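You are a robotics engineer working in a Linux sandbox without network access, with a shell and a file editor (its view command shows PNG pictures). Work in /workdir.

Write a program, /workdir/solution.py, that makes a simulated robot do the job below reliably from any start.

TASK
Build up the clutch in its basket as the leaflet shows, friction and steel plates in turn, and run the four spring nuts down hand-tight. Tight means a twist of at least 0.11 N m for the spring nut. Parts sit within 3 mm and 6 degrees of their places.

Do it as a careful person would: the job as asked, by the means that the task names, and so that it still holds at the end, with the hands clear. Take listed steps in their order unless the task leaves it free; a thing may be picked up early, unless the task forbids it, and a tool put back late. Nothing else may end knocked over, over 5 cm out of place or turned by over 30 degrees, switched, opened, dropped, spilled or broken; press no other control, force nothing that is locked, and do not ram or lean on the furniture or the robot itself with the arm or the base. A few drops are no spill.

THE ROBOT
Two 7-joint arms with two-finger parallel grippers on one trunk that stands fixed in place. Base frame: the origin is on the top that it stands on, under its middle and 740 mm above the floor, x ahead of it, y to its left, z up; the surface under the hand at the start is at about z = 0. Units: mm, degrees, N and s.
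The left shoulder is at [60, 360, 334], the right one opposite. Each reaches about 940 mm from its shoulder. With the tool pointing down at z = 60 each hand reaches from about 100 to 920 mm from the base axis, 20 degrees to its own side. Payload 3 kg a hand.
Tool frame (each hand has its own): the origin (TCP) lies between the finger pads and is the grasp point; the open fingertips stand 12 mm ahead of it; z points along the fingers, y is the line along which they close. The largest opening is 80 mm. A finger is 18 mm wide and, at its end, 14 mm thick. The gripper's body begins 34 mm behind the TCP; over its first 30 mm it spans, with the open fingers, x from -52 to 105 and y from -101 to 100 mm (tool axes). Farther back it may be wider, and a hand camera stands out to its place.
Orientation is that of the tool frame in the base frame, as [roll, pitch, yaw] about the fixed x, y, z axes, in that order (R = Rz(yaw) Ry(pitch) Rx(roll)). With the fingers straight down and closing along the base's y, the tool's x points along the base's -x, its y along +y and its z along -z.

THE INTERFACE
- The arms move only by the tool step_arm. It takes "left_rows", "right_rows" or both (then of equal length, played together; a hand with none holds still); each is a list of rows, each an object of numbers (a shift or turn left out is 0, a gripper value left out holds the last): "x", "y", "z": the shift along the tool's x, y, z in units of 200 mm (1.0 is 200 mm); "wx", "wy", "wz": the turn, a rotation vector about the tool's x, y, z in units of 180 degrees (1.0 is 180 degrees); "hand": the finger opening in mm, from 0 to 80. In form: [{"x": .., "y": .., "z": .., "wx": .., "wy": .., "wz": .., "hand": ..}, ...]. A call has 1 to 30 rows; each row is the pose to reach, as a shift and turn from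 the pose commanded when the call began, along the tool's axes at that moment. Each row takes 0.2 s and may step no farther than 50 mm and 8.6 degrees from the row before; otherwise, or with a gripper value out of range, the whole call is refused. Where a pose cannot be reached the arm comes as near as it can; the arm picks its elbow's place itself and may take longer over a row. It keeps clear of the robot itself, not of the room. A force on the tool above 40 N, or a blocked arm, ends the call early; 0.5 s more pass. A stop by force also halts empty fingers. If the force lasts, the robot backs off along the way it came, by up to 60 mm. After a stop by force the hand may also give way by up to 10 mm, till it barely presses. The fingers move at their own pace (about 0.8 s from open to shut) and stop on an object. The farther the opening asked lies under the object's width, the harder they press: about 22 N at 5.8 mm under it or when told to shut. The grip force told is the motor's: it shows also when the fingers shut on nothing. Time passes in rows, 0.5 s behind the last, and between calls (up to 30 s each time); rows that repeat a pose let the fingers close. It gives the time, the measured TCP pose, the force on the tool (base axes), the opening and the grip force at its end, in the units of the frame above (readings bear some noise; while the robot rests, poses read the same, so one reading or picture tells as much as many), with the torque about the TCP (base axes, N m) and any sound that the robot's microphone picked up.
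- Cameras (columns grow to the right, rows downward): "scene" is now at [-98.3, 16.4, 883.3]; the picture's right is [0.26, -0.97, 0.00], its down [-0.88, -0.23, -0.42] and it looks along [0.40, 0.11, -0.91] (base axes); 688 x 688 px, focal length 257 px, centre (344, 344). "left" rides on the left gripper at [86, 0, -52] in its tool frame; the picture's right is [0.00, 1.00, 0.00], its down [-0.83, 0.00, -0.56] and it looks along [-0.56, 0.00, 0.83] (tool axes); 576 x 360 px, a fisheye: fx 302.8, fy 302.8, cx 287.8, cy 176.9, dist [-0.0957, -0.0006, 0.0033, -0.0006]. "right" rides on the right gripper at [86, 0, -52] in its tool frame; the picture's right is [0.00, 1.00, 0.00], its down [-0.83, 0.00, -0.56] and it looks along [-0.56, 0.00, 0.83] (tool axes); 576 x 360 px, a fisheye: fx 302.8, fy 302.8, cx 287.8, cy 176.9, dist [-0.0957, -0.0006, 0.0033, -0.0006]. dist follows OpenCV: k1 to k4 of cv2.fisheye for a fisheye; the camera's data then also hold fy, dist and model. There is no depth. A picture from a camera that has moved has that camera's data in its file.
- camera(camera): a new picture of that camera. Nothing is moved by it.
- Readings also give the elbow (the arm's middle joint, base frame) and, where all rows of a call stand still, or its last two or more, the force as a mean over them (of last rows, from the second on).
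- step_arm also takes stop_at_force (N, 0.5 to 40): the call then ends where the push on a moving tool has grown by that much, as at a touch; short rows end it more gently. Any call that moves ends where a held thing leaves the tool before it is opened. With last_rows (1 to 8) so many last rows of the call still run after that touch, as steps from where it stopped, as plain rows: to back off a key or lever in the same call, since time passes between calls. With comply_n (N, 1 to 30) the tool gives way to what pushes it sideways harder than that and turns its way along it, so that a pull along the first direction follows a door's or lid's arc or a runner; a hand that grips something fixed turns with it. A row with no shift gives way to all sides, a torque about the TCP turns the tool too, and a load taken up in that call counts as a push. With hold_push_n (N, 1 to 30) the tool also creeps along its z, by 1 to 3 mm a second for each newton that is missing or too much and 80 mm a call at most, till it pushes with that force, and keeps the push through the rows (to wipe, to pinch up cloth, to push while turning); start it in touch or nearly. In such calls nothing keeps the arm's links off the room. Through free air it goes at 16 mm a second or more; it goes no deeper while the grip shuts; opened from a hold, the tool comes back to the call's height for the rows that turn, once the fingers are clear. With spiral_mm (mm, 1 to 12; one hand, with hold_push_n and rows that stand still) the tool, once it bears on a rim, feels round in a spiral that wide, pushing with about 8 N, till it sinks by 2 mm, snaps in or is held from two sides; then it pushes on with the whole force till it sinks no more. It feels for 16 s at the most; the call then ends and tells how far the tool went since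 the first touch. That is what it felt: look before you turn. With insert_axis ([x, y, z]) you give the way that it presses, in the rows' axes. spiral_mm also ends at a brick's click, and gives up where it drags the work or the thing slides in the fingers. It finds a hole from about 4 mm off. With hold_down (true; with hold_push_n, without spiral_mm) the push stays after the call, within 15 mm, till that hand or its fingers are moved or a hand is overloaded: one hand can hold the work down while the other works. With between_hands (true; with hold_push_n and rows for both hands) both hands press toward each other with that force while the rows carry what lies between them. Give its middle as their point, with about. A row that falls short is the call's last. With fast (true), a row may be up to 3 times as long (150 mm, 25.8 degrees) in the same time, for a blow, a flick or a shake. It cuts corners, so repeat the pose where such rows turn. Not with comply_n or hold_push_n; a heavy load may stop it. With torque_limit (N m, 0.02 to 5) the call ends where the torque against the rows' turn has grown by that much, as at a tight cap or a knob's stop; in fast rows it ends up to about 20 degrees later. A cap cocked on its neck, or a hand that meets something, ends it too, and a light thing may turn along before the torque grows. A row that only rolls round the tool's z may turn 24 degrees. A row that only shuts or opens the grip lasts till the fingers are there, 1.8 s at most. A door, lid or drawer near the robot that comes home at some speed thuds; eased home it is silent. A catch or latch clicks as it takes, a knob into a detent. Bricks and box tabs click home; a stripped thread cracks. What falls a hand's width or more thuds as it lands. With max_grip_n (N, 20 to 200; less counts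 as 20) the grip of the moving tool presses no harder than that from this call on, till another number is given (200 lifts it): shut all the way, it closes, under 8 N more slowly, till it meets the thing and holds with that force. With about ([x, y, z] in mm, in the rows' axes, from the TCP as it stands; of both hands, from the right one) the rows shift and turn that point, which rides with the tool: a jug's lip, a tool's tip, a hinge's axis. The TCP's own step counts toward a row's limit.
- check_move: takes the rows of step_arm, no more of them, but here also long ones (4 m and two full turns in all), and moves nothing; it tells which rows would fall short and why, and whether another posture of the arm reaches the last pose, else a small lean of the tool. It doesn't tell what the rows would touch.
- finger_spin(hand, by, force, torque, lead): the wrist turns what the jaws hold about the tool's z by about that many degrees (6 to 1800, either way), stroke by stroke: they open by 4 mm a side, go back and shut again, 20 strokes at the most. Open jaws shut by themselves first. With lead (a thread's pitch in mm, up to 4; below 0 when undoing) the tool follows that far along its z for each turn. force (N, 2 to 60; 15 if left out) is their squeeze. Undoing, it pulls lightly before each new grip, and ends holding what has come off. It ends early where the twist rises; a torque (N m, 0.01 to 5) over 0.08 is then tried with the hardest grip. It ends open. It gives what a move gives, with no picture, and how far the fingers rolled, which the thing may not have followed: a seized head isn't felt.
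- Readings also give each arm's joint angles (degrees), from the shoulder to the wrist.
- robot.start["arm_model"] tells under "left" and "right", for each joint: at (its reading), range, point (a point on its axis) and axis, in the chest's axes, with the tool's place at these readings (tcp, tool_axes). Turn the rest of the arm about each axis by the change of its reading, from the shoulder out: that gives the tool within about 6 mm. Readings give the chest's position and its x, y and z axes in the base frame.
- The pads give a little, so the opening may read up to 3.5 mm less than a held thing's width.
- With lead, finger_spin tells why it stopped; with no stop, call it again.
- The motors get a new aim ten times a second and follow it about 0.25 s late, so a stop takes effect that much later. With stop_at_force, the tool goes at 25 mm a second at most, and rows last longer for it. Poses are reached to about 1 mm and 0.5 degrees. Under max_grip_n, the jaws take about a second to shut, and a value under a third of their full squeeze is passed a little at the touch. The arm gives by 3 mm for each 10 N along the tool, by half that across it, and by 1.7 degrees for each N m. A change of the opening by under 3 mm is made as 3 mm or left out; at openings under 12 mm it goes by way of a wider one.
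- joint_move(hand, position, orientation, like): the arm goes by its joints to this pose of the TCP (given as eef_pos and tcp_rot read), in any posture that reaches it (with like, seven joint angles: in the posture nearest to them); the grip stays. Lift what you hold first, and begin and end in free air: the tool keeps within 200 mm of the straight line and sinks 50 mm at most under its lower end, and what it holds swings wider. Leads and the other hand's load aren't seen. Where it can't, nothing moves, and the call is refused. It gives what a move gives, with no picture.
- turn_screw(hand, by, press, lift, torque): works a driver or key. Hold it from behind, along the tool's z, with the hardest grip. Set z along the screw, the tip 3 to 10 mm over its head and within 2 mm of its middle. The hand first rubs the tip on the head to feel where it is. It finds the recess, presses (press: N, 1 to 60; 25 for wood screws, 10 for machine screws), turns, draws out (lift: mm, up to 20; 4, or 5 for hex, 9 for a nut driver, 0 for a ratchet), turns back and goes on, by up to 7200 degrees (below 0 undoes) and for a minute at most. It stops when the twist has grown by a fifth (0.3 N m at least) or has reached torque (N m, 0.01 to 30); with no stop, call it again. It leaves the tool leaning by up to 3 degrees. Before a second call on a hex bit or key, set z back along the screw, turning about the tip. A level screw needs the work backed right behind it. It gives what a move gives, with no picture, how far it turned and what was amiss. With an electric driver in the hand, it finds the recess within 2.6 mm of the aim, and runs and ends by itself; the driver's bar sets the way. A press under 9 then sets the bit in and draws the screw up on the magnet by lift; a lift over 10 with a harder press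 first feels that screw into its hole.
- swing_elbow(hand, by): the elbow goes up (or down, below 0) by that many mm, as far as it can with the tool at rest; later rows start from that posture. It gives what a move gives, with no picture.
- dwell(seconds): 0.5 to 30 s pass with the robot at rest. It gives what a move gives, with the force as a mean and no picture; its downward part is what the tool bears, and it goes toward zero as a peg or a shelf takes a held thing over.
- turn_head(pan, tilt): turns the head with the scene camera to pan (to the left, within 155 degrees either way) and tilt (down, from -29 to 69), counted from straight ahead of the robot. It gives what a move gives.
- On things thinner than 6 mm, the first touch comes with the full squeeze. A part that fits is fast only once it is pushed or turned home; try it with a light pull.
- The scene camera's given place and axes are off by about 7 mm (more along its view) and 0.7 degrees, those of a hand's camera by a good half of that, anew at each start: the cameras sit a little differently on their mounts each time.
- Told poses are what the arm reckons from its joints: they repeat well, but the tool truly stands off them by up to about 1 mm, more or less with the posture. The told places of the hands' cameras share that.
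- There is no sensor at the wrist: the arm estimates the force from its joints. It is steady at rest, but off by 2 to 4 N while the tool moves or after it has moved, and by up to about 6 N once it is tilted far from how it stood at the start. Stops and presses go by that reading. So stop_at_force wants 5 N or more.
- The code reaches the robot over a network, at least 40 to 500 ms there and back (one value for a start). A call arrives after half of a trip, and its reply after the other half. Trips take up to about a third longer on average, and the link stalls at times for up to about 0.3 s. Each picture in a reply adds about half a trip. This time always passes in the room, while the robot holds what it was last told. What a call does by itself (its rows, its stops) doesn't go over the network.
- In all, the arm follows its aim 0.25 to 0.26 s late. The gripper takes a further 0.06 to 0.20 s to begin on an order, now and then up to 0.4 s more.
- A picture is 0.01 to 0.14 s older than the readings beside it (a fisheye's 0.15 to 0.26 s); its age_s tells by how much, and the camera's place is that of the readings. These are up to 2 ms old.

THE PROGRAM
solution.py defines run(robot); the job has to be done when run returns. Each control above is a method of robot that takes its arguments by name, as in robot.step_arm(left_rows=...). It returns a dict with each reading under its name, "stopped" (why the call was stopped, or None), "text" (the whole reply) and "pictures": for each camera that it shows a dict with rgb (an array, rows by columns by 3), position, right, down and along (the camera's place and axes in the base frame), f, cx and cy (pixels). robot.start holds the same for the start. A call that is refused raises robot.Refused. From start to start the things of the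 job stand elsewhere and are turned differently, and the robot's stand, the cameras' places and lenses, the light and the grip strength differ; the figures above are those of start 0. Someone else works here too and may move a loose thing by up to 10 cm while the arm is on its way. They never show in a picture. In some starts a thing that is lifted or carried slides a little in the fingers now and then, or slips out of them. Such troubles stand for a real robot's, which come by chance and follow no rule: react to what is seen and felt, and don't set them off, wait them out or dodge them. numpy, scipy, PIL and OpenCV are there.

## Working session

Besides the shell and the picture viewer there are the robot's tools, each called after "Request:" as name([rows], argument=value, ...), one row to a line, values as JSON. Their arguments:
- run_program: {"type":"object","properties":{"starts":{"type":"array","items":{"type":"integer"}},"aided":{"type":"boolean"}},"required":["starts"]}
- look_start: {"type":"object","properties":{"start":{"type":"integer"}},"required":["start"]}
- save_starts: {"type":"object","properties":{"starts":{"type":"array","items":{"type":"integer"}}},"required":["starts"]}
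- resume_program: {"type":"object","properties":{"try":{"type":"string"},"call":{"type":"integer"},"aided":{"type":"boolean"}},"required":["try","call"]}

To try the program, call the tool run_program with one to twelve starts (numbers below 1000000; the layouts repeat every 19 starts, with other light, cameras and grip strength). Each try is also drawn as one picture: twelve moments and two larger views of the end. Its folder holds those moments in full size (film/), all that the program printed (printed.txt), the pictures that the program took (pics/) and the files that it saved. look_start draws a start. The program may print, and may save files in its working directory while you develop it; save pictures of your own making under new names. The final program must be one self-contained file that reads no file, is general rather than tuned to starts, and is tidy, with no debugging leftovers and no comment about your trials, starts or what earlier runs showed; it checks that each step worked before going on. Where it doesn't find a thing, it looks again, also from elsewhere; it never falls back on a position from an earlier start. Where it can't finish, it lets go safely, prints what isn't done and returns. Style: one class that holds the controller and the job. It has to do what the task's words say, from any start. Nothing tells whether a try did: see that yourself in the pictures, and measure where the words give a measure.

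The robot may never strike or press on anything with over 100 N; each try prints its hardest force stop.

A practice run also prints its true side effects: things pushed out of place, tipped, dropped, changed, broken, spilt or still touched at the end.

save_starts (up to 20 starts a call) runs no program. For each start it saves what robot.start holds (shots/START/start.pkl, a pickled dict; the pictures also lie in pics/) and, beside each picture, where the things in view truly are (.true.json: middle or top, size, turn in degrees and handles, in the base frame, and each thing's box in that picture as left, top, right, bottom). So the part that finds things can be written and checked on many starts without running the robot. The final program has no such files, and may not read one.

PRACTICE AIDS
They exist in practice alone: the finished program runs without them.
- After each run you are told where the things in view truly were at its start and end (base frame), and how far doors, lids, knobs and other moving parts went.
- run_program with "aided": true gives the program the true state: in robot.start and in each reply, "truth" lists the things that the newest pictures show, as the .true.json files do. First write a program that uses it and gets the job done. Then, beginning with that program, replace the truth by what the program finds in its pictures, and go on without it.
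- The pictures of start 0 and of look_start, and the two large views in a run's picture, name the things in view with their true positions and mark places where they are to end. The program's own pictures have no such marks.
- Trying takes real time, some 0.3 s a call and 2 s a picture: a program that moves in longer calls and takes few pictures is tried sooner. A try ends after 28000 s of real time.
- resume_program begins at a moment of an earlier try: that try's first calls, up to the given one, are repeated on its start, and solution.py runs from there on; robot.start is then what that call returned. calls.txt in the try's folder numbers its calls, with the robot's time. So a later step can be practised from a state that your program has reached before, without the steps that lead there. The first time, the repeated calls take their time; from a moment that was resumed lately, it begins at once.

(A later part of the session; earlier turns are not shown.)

View /workdir/v/a.png

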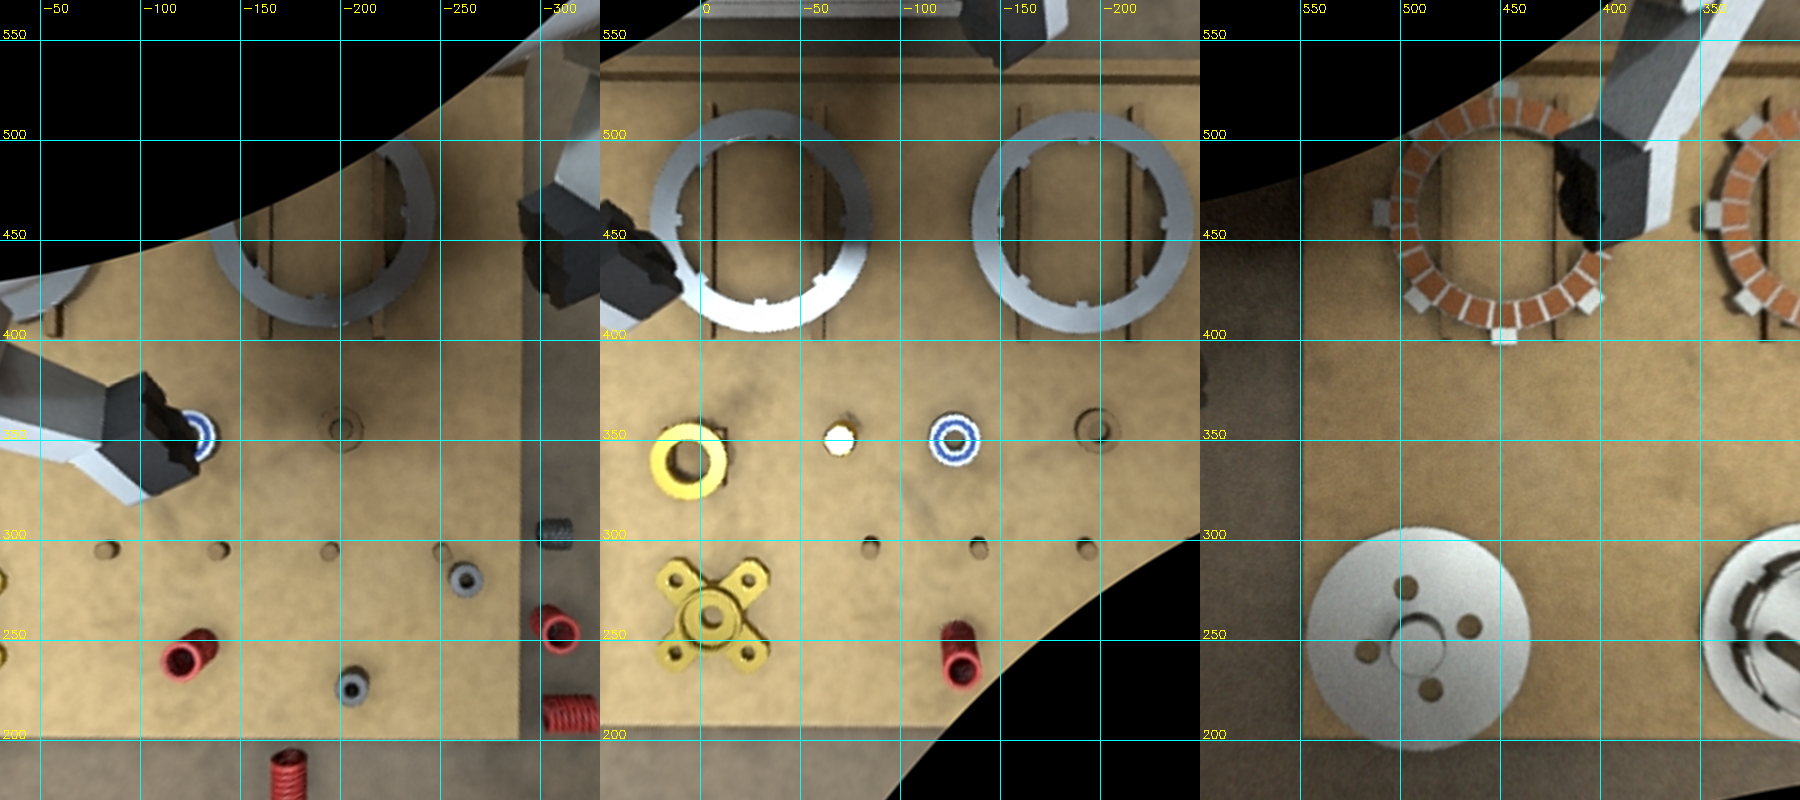

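```bash
cd /workdir && ls && cat vis.py && cat parts0.py
```

```text
__pycache__
all_truth.txt
ba.py
cam.py
dev.py
dev2.py
dv.py
kin.py
meas.py
mont.py
mounts.pkl
parts0.py
pics
runs
shots
solution.py
start0
t1.py
t10.py
t2.py
t3.py
t4.py
t5.py
t6.py
t7.py
t8.py
t9.py
v
vis.py
x0.npy
xl.npy
xr.npy
from types import SimpleNamespace as Record

import cv2
import numpy as np
from scipy.ndimage import gaussian_filter1d
from scipy.spatial.transform import Rotation


# ---------------------------------------------------------------- poses (4 x 4 matrices; mm, degrees)

def pose(x=0.0, y=0.0, z=0.0, rx=0.0, ry=0.0, rz=0.0):
    """A shift and a rotation vector as one matrix."""
    T = np.eye(4)
    T[:3, :3] = cv2.Rodrigues(np.radians([float(rx), ry, rz]))[0]
    T[:3, 3] = x, y, z
    return T


def numbers(T):
    """The six numbers that pose() makes T of."""
    return np.r_[T[:3, 3], Rotation.from_matrix(T[:3, :3]).as_rotvec(degrees=True)]


def inverse(T):
    return np.linalg.inv(T)


def carry(T, points):
    return np.asarray(points, float) @ T[:3, :3].T + T[:3, 3]


def heading(T):
    return np.degrees(np.arctan2(T[1, 0], T[0, 0]))


def wrap(angle, period=360.0):
    return (angle + period / 2) % period - period / 2


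# ---------------------------------------------------------------- shapes of the parts

def shape(radius, *layers):
    """Stacks layers (z0, z1, outline test[, edges seen: t top, b bottom, s sides]) to a solid with its edges."""
    cell = 0.1 if radius < 45 else 0.15
    half = int(radius / cell) + 4
    x, y = np.meshgrid(*[np.arange(-half, half + 1, dtype=np.float32) * cell] * 2)
    r, angle = np.hypot(x, y), np.arctan2(y, x)
    eighth, quarter = wrap(angle, np.pi / 4), wrap(angle - np.pi / 4, np.pi / 2)
    g = Record(x=x, y=y, r=r, angle=np.degrees(angle), square=np.maximum(abs(x), abs(y)),
               along8=r * np.cos(eighth), across8=abs(r * np.sin(eighth)),
               along4=r * np.cos(quarter), across4=abs(r * np.sin(quarter)))
    g.post = np.hypot(g.along4 - 26, g.across4)
    part = Record(radius=radius, cell=cell, half=half, slabs=[], walls=[], top=max(layer[1] for layer in layers))
    points, tangents = [], []
    for z0, z1, test, *seen in layers:
        seen = seen[0] if seen else 'tbs'
        solid = test(g)
        if z1 > z0:
            part.slabs.append((z0, z1, cv2.erode(solid.astype(np.uint8), np.ones((3, 3))) > 0))
        for chain in cv2.findContours(solid.astype(np.uint8), cv2.RETR_LIST, cv2.CHAIN_APPROX_NONE)[0]:
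            line = gaussian_filter1d((chain[:, 0] - half) * cell, 2, axis=0, mode='wrap')
            ahead, behind = np.roll(line, -5, 0) - line, line - np.roll(line, 5, 0)
            way = (ahead + behind) / np.linalg.norm(ahead + behind, axis=1, keepdims=True)
            bend = abs(wrap(np.arctan2(*ahead.T) - np.arctan2(*behind.T), 2 * np.pi))
            length = np.cumsum(np.linalg.norm(line - np.roll(line, 1, 0), axis=1))
            picks = np.searchsorted(length, np.arange(0, length[-1], 0.6 + radius / 50))
            picks = picks[bend[picks] < 0.4]
            for z in [z0] * ('b' in seen) + [z1] * ('t' in seen):
                points.append(np.c_[line[picks], np.full(len(picks), z)])
                tangents.append(np.c_[way[picks], np.zeros(len(picks))])
            if 's' in seen and z1 - z0 > 2.5:
                corner = (bend > 0.7) & (bend >= np.roll(bend, 1)) & (bend > np.roll(bend, -1))
                smooth = gaussian_filter1d(way, 6, axis=0, mode='wrap')
                part.walls.append((line, smooth, corner, bend < 0.4, np.arange(z0 + 1, z1 - 0.5, 0.6 + radius / 50)))
    part.points, part.tangents = np.vstack(points), np.vstack(tangents)
    return part


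def blocked(part, points, eye):
    """Which points the part hides from the eye (all in the part's own frame)."""
    ray = eye - points
    reach = np.linalg.norm(ray, axis=1)
    ray /= reach[:, None]
    nearest = -np.sum(points * ray, axis=1)
    span = part.radius + part.top
    first, last = np.maximum(nearest - span, 0.4), np.minimum(nearest + span, reach)
    rise = np.where(abs(ray[:, 2]) < 1e-4, 1e-4, ray[:, 2])
    hidden = np.zeros(len(points), bool)
    for z0, z1, solid in part.slabs:
        a, b = (z0 + 0.1 - points[:, 2]) / rise, (z1 - 0.1 - points[:, 2]) / rise
        a, b = np.maximum(np.minimum(a, b), first), np.minimum(np.maximum(a, b), last)
        ask = np.flatnonzero((b > a) & ~hidden)
        t = a[ask, None] + (b - a)[ask, None] * np.linspace(0, 1, 16)
        cells = np.rint((points[ask, None, :2] + t[..., None] * ray[ask, None, :2]) / part.cell).astype(int)
        cells = np.clip(cells + part.half, 0, 2 * part.half)
        hidden[ask] = solid[cells[..., 1], cells[..., 0]].any(axis=1)
    return hidden


def edges(part, eye):
    """Points and directions of the part's edges and outlines that the eye sees."""
    points, tangents = [part.points], [part.tangents]
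    for line, way, corner, even, heights in part.walls:
        facing = np.sign(way[:, 0] * (eye[1] - line[:, 1]) - way[:, 1] * (eye[0] - line[:, 0]))
        feet = line[corner | even & (facing != np.roll(facing, 1))]
        points.append(np.c_[np.repeat(feet, len(heights), 0), np.tile(heights, len(feet))])
        tangents.append(np.tile([0, 0, 1.0], (len(feet) * len(heights), 1)))
    points, tangents = np.vstack(points), np.vstack(tangents)
    seen = ~blocked(part, points, eye)
    return points[seen], tangents[seen]


# ---------------------------------------------------------------- pictures

def prepare(picture):
    """A picture with its camera's told pose and its colour slopes in units of the grain."""
    view = Record(**picture)
    u, _, vt = np.linalg.svd(np.array([view.right, view.down, view.along], float).T)
    view.told = np.eye(4)
    view.told[:3, :3], view.told[:3, 3] = u @ vt, view.position
    view.fisheye = 'dist' in picture
    view.smooth = cv2.GaussianBlur(view.rgb.astype(np.float32), (0, 0), 0.7)
    channels = view.smooth @ np.float32([[1, 1, 0.5], [1.5, -1, 0.5], [0.5, 0, -1]])
    dx, dy = (cv2.Scharr(channels, cv2.CV_32F, *order) for order in ((1, 0), (0, 1)))
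    height, width = view.rgb.shape[:2]
    view.valid = np.ones((height, width), np.uint8)
    if view.fisheye:
        column, row = np.meshgrid(np.arange(width) - view.cx, np.arange(height) - view.cy)
        view.valid[(np.hypot(column, row) > 0.91 * view.f) | (row > 0.6 * view.f - 0.15 * abs(column))] = 0
    view.valid[[0, 1, -2, -1]] = view.valid[:, [0, 1, -2, -1]] = 0
    grain = np.maximum(np.percentile(np.hypot(dx, dy)[view.valid > 0], 40, axis=0), 16)
    view.dx, view.dy = (np.float32(d / grain * view.valid[..., None]) for d in (dx, dy))
    return view


def project(view, points):
    """Pixels of points that are given in the camera's frame."""
    x, y, z = np.moveaxis(points, -1, 0)
    if not view.fisheye:
        return np.stack([x, y], -1) * (view.f / np.maximum(z, 1))[..., None] + [view.cx, view.cy]
    r = np.maximum(np.hypot(x, y), 1e-6)
    angle = np.arctan2(r, z)
    bent = np.where(angle < 1.4, angle * np.polyval([*view.dist[::-1], 1], angle * angle), 9) / r
    return np.stack([x * bent * view.f + view.cx, y * bent * view.fy + view.cy], -1)


def sample(image, pixels, blend=cv2.INTER_LINEAR):
    """The image's values at any array of pixels."""
    flat = np.float32(pixels).reshape(-1, 2)
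    padded = np.zeros((len(flat) // 256 + 1, 256, 2), np.float32)
    padded.reshape(-1, 2)[:len(flat)] = flat
    values = cv2.remap(image, padded, None, blend).reshape(-1, *image.shape[2:])
    return values[:len(flat)].reshape(*pixels.shape[:-1], *image.shape[2:])


def outline(view, part, placed, others=()):
    """The edges of a part that show in a view; all poses are in the camera's frame."""
    points, tangents = edges(part, inverse(placed)[:3, 3])
    seen = sample(view.valid, project(view, carry(placed, points)), cv2.INTER_NEAREST) > 0
    for other, other_placed in others:
        there = inverse(other_placed)
        seen[seen] = ~blocked(other, carry(there @ placed, points[seen]), there[:3, 3])
    return points[seen], tangents[seen]


def pixels_and_normals(view, points, tangents):
    pixels = project(view, points)
    way = project(view, points + 0.1 * tangents) - pixels
    return pixels, way[..., ::-1] * [1, -1] / np.maximum(np.linalg.norm(way, axis=-1, keepdims=True), 1e-9)


def slopes(view, pixels, normals):
    """Squared colour slopes across and along supposed edges."""
    dx, dy = sample(view.dx, pixels), sample(view.dy, pixels)
    nx, ny = np.float32(normals[..., :1]), np.float32(normals[..., 1:])
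    return np.sum((dx * nx + dy * ny) ** 2, -1), np.sum((dy * nx - dx * ny) ** 2, -1)


def agreement(view, points, tangents):
    """Near 1 for each point (camera's frame) that lies on a picture's edge of its own direction, else about 0."""
    across, along = slopes(view, *pixels_and_normals(view, points, tangents))
    return (across - along) / (across + along + 12)


def crossings(view, points, tangents, reach):
    """For each edge point its pixel and normal, and the places and strengths of the picture's edges on that normal."""
    pixels, normals = pixels_and_normals(view, points, tangents)
    steps = np.arange(-reach - 1, reach + 1.1, 0.5)
    across, along = slopes(view, pixels[:, None] + steps[:, None] * normals[:, None], normals[:, None])
    level = gaussian_filter1d(np.sqrt(across), 1.0, axis=1)
    before, here, after = level[:, :-2], level[:, 1:-1], level[:, 2:]
    peak = (here > before) & (here >= after)
    places = steps[1:-1] + 0.25 * (after - before) / np.where(peak, 2 * here - before - after, np.inf)
    strength = np.maximum(across - 2 * along, 0) / (across + along + 12)
    return pixels, normals, places, peak * strength[:, 1:-1] * (0.5 + 0.5 * here / (here.max(1, keepdims=True) + 1e-6))


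def fit(sights, spread, reach=3.0):
    """Finds the numbers x that lay edges best on pictures.

    sights: (view, part, x -> the part's pose in the camera's frame, other solids) for each sight;
    spread: how far each number may be expected from 0; reach: how many pixels the edges may be off at first.
    Gives x and the share of each sight's edges that lie on the picture's.
    """
    x = np.zeros(len(spread))
    for blurs in ((reach, reach / 1.5, reach / 2.2), (max(reach / 3, 1.0), 0.8), (0.6, 0.6)):
        found = []
        for view, part, placed, others in sights:
            T = placed(x)
            points, tangents = outline(view, part, T, others)
            pixels, normals, places, strength = crossings(view, carry(T, points), tangents @ T[:3, :3].T, 2.5 * blurs[0])
            slope = np.zeros((len(points), len(x)))
            for i, step in enumerate(np.eye(len(x)) * 0.05):
                moved = placed(x + step)
                if not np.array_equal(moved, T):
                    slope[:, i] = np.sum((project(view, carry(moved, points)) - pixels) * normals, 1) / 0.05
            found.append((slope, places + (slope @ x)[:, None], strength))
        for blur in np.repeat(blurs, 4):
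            matrix, vector, shares = np.diag(1 / np.square(spread)), np.zeros(len(x)), []
            for slope, places, strength in found:
                weight = strength * np.exp(-0.5 * ((places - (slope @ x)[:, None]) / blur) ** 2)
                shares.append(np.minimum(weight.sum(1), 1).sum() / max(len(weight), 8))
                weight /= (weight.sum(1, keepdims=True) + 0.25) * blur ** 2 * 2
                matrix += slope.T @ (slope * weight.sum(1, keepdims=True))
                vector += slope.T @ np.sum(weight * places, 1)
            x = np.linalg.solve(matrix, vector)
    return x, np.array(shares)
from vis import *
SH=dict(
 basket=shape(76,(9,25.6,lambda g:g.square<70),(25.6,42.7,lambda g:g.r<62.6,'t'),(42.7,67.4,lambda g:(g.r>56.9)&(g.r<62.6)&(g.across8>7.7)),
   (67.4,70.4,lambda g:(g.r>59.3)&(g.r<62.6)&(g.across8>10.3),'t'),(42.7,45.7,lambda g:g.r<9.5,'t'),(45.7,58.6,lambda g:g.square<7.2,'ts'),(58.6,60.6,lambda g:g.square<5.1,'t')),
 washer=shape(20,(0,3,lambda g:(g.r<19)&(g.r>10.3),'tb')),
 hub=shape(56,(0,3,lambda g:g.r<55,'tb'),(3,15,lambda g:(g.r<38)&(g.square>7.2),'t'),(3,13,lambda g:(g.r<41.3)&(g.r>37)&(g.across8>4.6)),(15,41.4,lambda g:g.post<5.5),(41.4,58,lambda g:g.post<2.9,'ts')),
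 friction=shape(65,(0,3,lambda g:((g.r<55)|(g.along8<62.8)&(g.across8<6.2))&(g.r>42.6),'t')),
 steel=shape(56,(0,1.8,lambda g:(g.r<55)&((g.r>41.8)|(g.along8>38.8)&(g.across8<2.9)),'t')),
 pressure=shape(56,(0,4,lambda g:(g.r<55)&(g.post>6.3),'tb'),(4,15.6,lambda g:g.r<13.3)),
 spring=shape(10,(0,24,lambda g:(g.r<9)&(g.r>6.3))),
 lifter=shape(40,(0,4.5,lambda g:((g.r<16.4)|(g.along4<35)&(g.across4<9)&(g.along4+g.across4<40))&(g.post>3.5)&(g.r>5.9),'tb'),(4.5,9,lambda g:(g.r<16.4)&(g.r>14.2),'t')),
 nut=shape(9,(0,2.4,lambda g:g.r<6.5,'b'),(2.4,15,lambda g:(g.r<8)&(g.r>3.4))),
 bearing=shape(14,(0,8.8,lambda g:(g.r<13)&(g.r>5.4)),(8.8,8.8,lambda g:(g.r<11)&(g.r>7.5),'t')),
 pin=shape(9,(0,7.6,lambda g:g.r<4,'bs'),(7.6,16,lambda g:g.r<8),(16,18,lambda g:g.r<6.5,'t')))
```

```bash
cd /workdir && cat dv.py && cat dev2.py && cat t9.py && cat t10.py && cat solution.py
```

```text
from vis import *
import json,glob,pickle
np.set_printoptions(precision=2,suppress=True,linewidth=170)
def load(f):
    d=json.load(open(f[:-4]+'.json')); d['rgb']=cv2.imread(f)[:,:,::-1].copy(); v=prepare(d); v.name=f.split('/')[-1][:-4]; return v
def runpics(n,c='*'): return [load(f) for f in sorted(glob.glob(f'runs/{n:03d}_*/pics/*_{c}.png')) if '/000_' not in f]
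def overlay(view,items,size=520,margin=8,others=()):
    U=[]
    for part,T in items:
        P,_=outline(view,part,T,others); U.append(project(view,carry(T,P)))
    A=np.vstack(U) if sum(map(len,U)) else np.array([[0,0],[576,360.]]); lo,hi=A.min(0)-margin,A.max(0)+margin; c=(lo+hi)/2; s=size/max(hi-lo)
    M=np.array([[-s,0,size/2+s*c[0]],[0,-s,size/2+s*c[1]]])
    im=view.rgb[:,:,::-1].astype(np.float32); im=cv2.warpAffine(im,M,(size,size),flags=cv2.INTER_CUBIC)
    im=np.clip(im/np.percentile(im,99)*255,0,255); im=np.ascontiguousarray((255*(im/255)**0.75).astype(np.uint8))
    for k,u in enumerate(U):
        for p in u@M[:,:2].T+M[:,2]: cv2.circle(im,tuple(np.rint(p*16).astype(int)),14,[(0,255,0),(255,255,0),(255,0,255)][k%3],-1,cv2.LINE_AA,4)
    cv2.putText(im,getattr(view,'name',''),(4,14),0,0.45,(0,255,255),1)
    return im
def sheet(ims,cols=3,out='v/a.png'):
    ims=list(ims)
    while len(ims)%cols: ims.append(ims[0]*0)
    cv2.imwrite(out,np.vstack([np.hstack(ims[i:i+cols]) for i in range(0,len(ims),cols)]))
def residuals(sights,x,blur=1.2,minn=25):
    """per horizontal edge (z, r): best dr,dz"""
    rows={}
    for view,part,placed,others in sights:
        T=placed(x); P,Tn=outline(view,part,T,others)
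        pix,n,pl,st=crossings(view,carry(T,P),Tn@T[:3,:3].T,4)
        out=np.cross(Tn,[0,0,1.]); r=np.hypot(P[:,0],P[:,1])
        ctr=np.zeros_like(P)
        if getattr(part,'posts',0):
            c=np.c_[np.sign(P[:,:2])*18.385,0*r]; near=np.linalg.norm((P-c)[:,:2],axis=1)<7.2; ctr[near]=c[near]
        Q=P-ctr; r=np.hypot(Q[:,0],Q[:,1]); rad=np.c_[Q[:,:2],0*r]/np.maximum(r,1e-6)[:,None]
        rad[abs(np.sum(rad*out,1))<0.97]=0
        for i in range(len(P)):
            vert=abs(Tn[i,2])>0.5
            if not rad[i].any() and not vert: continue
            d=np.r_[Q[i,:2]/max(r[i],1e-6),0]
            a=(project(view,carry(T,P[i]+0.05*d))-pix[i])@n[i]/0.05; b=(project(view,carry(T,P[i]+[0,0,.05]))-pix[i])@n[i]/0.05
            rows.setdefault((-1 if vert else round(P[i,2],1),round(r[i]*2)/2,bool(ctr[i].any())),[]).append((a,b,pl[i],st[i],r[i]))
    for k in sorted(rows):
        R=rows[k]
        if len(R)<minn: continue
        J=np.array([q[:2] for q in R]); pl=np.array([q[2] for q in R]); st=np.array([q[3] for q in R]); d=np.zeros(2)
        for bl in np.repeat([blur*1.5,blur,0.7],8):
            w=st*np.exp(-0.5*((pl-(J@d)[:,None])/bl)**2); sh=np.minimum(w.sum(1),1).mean(); w/=w.sum(1,keepdims=True)+0.25
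            d=np.linalg.solve(J.T@(J*w.sum(1,keepdims=True))+np.eye(2)*.5,J.T@np.sum(w*pl,1))
        print('  z=%5.1f r=%5.1f %s n=%4d -> r %.2f z %.2f share %.2f'%(k[0],k[1],'post' if k[2] else '    ',len(R),np.mean([q[4] for q in R])+d[0],k[0]+d[1],sh))
def sharp(view,P,Tn):
    pix,n,pl,st=crossings(view,P,Tn,2.5)
    return np.max(st*np.exp(-0.5*(pl/0.9)**2),axis=1)
def tune(make,par,VT,names=None,steps=(1.0,0.5,0.25),rounds=1,others=None):
    def score(p):
        S=make(Record(**p)); a=[]
        for k,(v,T) in enumerate(VT):
            P,Tn=outline(v,S,T,others[k] if others else ()); a.append(sharp(v,carry(T,P),Tn@T[:3,:3].T))
        return np.concatenate(a).mean()
    par=dict(par); best=score(par)
    for st in np.repeat(steps,rounds):
        for k in names or par:
            for d in (st,-st):
                ok=False
                while True:
                    q=dict(par); q[k]=round(q[k]+float(d),3); s=score(q)
                    if s>best+1e-4: par,best,ok=q,s,True
                    else: break
                if ok: break
    print(round(best,3),par); return par
def calib(V,parts,x0=np.zeros(6),reach=3,mount=(3,3,3,.3,.3,.3),zs=0.5):
    """parts: list of (shape, pose, view indices)"""
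    n=len(parts); sights=[]
    def cam(x,i): return inverse(V[i].told@pose(*x[6+4*n+6*i:12+4*n+6*i])@pose(*(x0+x[:6])))
    def obj(x,k): return parts[k][1]@pose(*x[6+4*k:9+4*k],0,0,x[9+4*k])
    for k,(S,T,idx) in enumerate(parts):
        for i in idx: sights.append((V[i],S,lambda x,i=i,k=k:cam(x,i)@obj(x,k),()))
    x,sh=fit(sights,np.r_[mount,[2,2,zs,2]*n,[.35,.35,.35,.1,.1,.1]*len(V)],reach)
    print('mount',x0+x[:6],[numbers(obj(x,k))[[0,1,2,5]] for k in range(n)],'shares',sh,'nuis',x[6+4*n:].reshape(-1,6).std(0))
    return x0+x[:6],[cam(x,i) for i in range(len(V))],[obj(x,k) for k in range(n)]
from vis import *
import pickle
np.set_printoptions(precision=2,suppress=True,linewidth=170)
DOWN=np.diag([-1.,1,-1,1])
def tool(x,y,z,yaw=0,pitch=0): return pose(x,y,z,rz=yaw)@pose(ry=pitch)@DOWN
class C:
    def __init__(s,robot):
        s.r=robot; s.st=robot.start; s.aim={h:s.told(h) for h in ('left','right')}; s.log=[]
    def told(s,h):
        T=np.eye(4); T[:3,:3]=Rotation.from_euler('xyz',s.st[h+'_tcp_rot'],degrees=True).as_matrix(); T[:3,3]=s.st[h+'_eef_pos']; return T
    def say(s,h,tag):
        st=s.st; print(tag,'t',st['time_s'],st[h+'_eef_pos'],st[h+'_tcp_rot'],'F',st[h+'_contact_force'],'M',st[h+'_wrist_torque'],'w',st[h+'_grip_width'],st[h+'_grip_force'],st['stopped'] or '',{k:v for k,v in st.items() if not k.startswith(('left_','right_','chest','head','text','time','pict','stopped','truth','left joints','right joints'))} or '')
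    def go(s,h,*goals,pace=40,grip=None,rest=0,tag=None,**kw):
        path=[]; last=s.aim[h]
        for g in goals:
            d=numbers(inverse(last)@g); n=int(max(1,np.ceil(np.linalg.norm(d[:3])/pace),np.ceil(np.linalg.norm(d[3:])/8)))
            path+=[last@pose(*(d*(i+1)/n)) for i in range(n)]; last=g
        path+=[last]*rest
        for i in range(0,len(path),30):
            base=inverse(s.aim[h])
            rows=[dict(zip(['x','y','z','wx','wy','wz'],map(float,numbers(base@T)/[200,200,200,180,180,180]))) for T in path[i:i+30]]
            if grip is not None:
                for r in rows: r['hand']=float(grip)
            s.st=s.r.step_arm(**{h+'_rows':rows},**kw); s.aim[h]=path[i:i+30][-1]
            if s.st['stopped']: s.aim[h]=s.told(h); break
        if tag: s.say(h,tag)
        return s.st
    def by(s,h,x=0,y=0,z=0,**kw): return s.go(h,pose(x,y,z)@s.aim[h],**kw)
    def grip(s,h,w,**kw): return s.go(h,s.aim[h],grip=w,tag='grip %g'%w,**kw)
    def sync(s,h): s.aim[h]=s.told(h)
    def shot(s,h,tag=''):
        s.st=s.r.dwell(seconds=0.5); r=s.r.camera(camera=h); s.say(h,'shot '+tag)
from dv import *
import re,ast
M=pickle.load(open('mounts.pkl','rb'))
def pics(s,c): return [load(f) for f in sorted(glob.glob(f'runs/014_start{s}/pics/*_{c}.png'))[1:]]
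TR={}
for l in open('all_truth.txt'):
    if l.startswith('START'): s=int(l.split()[1]); TR[s]=[]; continue
    m=re.match(r'\s+([a-z ]+) (\[.*?\]) (\[.*?\]) (\S+) (\d+)',l); TR[s].append((m[1],np.array(ast.literal_eval(m[2])),float(m[4]),int(m[5])))
if __name__=='__main__':
  G={'thrust washer':(11,18,22,28),'clutch hub':(0,50,60,66),'friction plate':(44,54,60,68),'steel plate':(44,54,60,68),'pressure plate':(0,50,60,66),'lifter plate':(7,15,38,44),'clutch spring':(0,8,15,20),'release bearing':(6,12,17,22),'push pin':(0,7,13,18),'spring nut':(0,7,13,18),'basket':(66,69,103,108)}
  out={}
  for (s,c),x in M.items():
    for v in pics(s,c)[:4 if c=='right' else 2]:
        E=inverse(v.told@pose(*x)); L=np.log(v.smooth+6)
        for n,p,_,_ in TR[s]+[('basket',np.array([232 if s==7 else 282,130,25]),0,0)]:
            a,b,c2,d=G[n]; t=np.linspace(0,6.28,40)[:,None]; 
            def ring(a,b):
                r=np.linspace(a,b,6); P=np.stack([r*np.cos(t),r*np.sin(t),0*r*t],-1).reshape(-1,3)+p; U=project(v,carry(E,P)); return sample(L,U),sample(v.valid,U,0).min()
            (i,ok),(o,ok2)=ring(a,b),ring(c2,d)
            if n=='basket':
                P=np.array([[60,60,0],[60,-60,0],[-60,60,0],[-60,-60,0]])+p; i=sample(L,project(v,carry(E,P))); i=np.median(i,0)[None]
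            if ok and ok2:
                e=i.mean(0)-np.median(o,0); out.setdefault(n,[]).append([e[0]-e[1],e[2]-e[1],e[1]])
  for n,a in out.items(): a=np.array(a); print('%-16s'%n,len(a),np.median(a,0),np.percentile(a,10,0),np.percentile(a,90,0))
from t9 import *
def rect(v,x,x0,x1,y0,y1,z,res):
    X,Y=np.meshgrid(np.arange(x1,x0,-res),np.arange(y1,y0,-res),indexing='ij')
    im=cv2.remap(v.rgb[:,:,::-1].copy(),np.float32(project(v,carry(inverse(v.told@pose(*x)),np.stack([X,Y,0*X+z],-1)))),None,cv2.INTER_CUBIC)
    for gx in range(int(np.ceil(x0/50))*50,x1,50):
        cv2.line(im,(0,int((x1-gx)/res)),(im.shape[1],int((x1-gx)/res)),(255,255,0),1); cv2.putText(im,str(gx),(2,int((x1-gx)/res)-2),0,.4,(0,255,255))
    for gy in range(int(np.ceil(y0/50))*50,y1,50):
        cv2.line(im,(int((y1-gy)/res),0),(int((y1-gy)/res),im.shape[0]),(255,255,0),1); cv2.putText(im,str(gy),(int((y1-gy)/res)+2,12),0,.4,(0,255,255))
    return im
R=pics(11,'right'); L=pics(11,'left'); xr=M[11,'right']; xl=M[11,'left']
a=rect(R[0],xr,170,570,-330,-30,9,.5); b=rect(R[2],xr,170,570,-250,50,16,.5); c=rect(L[0],xl,170,570,300,600,9,.5)
sheet([a,b,c],3)
import sys; sys.path.insert(0,'/workdir')
from dev2 import *
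def run(robot):
    c=C(robot); out=[]
    def look(): c.by('left',rest=1); robot.camera(camera='left'); out.append(c.told('right'))
    c.go('right',tool(420,-150,330,0),grip=40); c.go('left',tool(420,80,260,90,0),tool(420,70,230,90,85)); look()
    c.go('right',tool(420,-150,330,90)); look()
    c.go('right',tool(420,-150,330,-90,0),tool(420,-100,300,-90,80)); c.go('left',tool(420,100,230,90,100)); look()
    pickle.dump(out,open('o.pkl','wb'))
```

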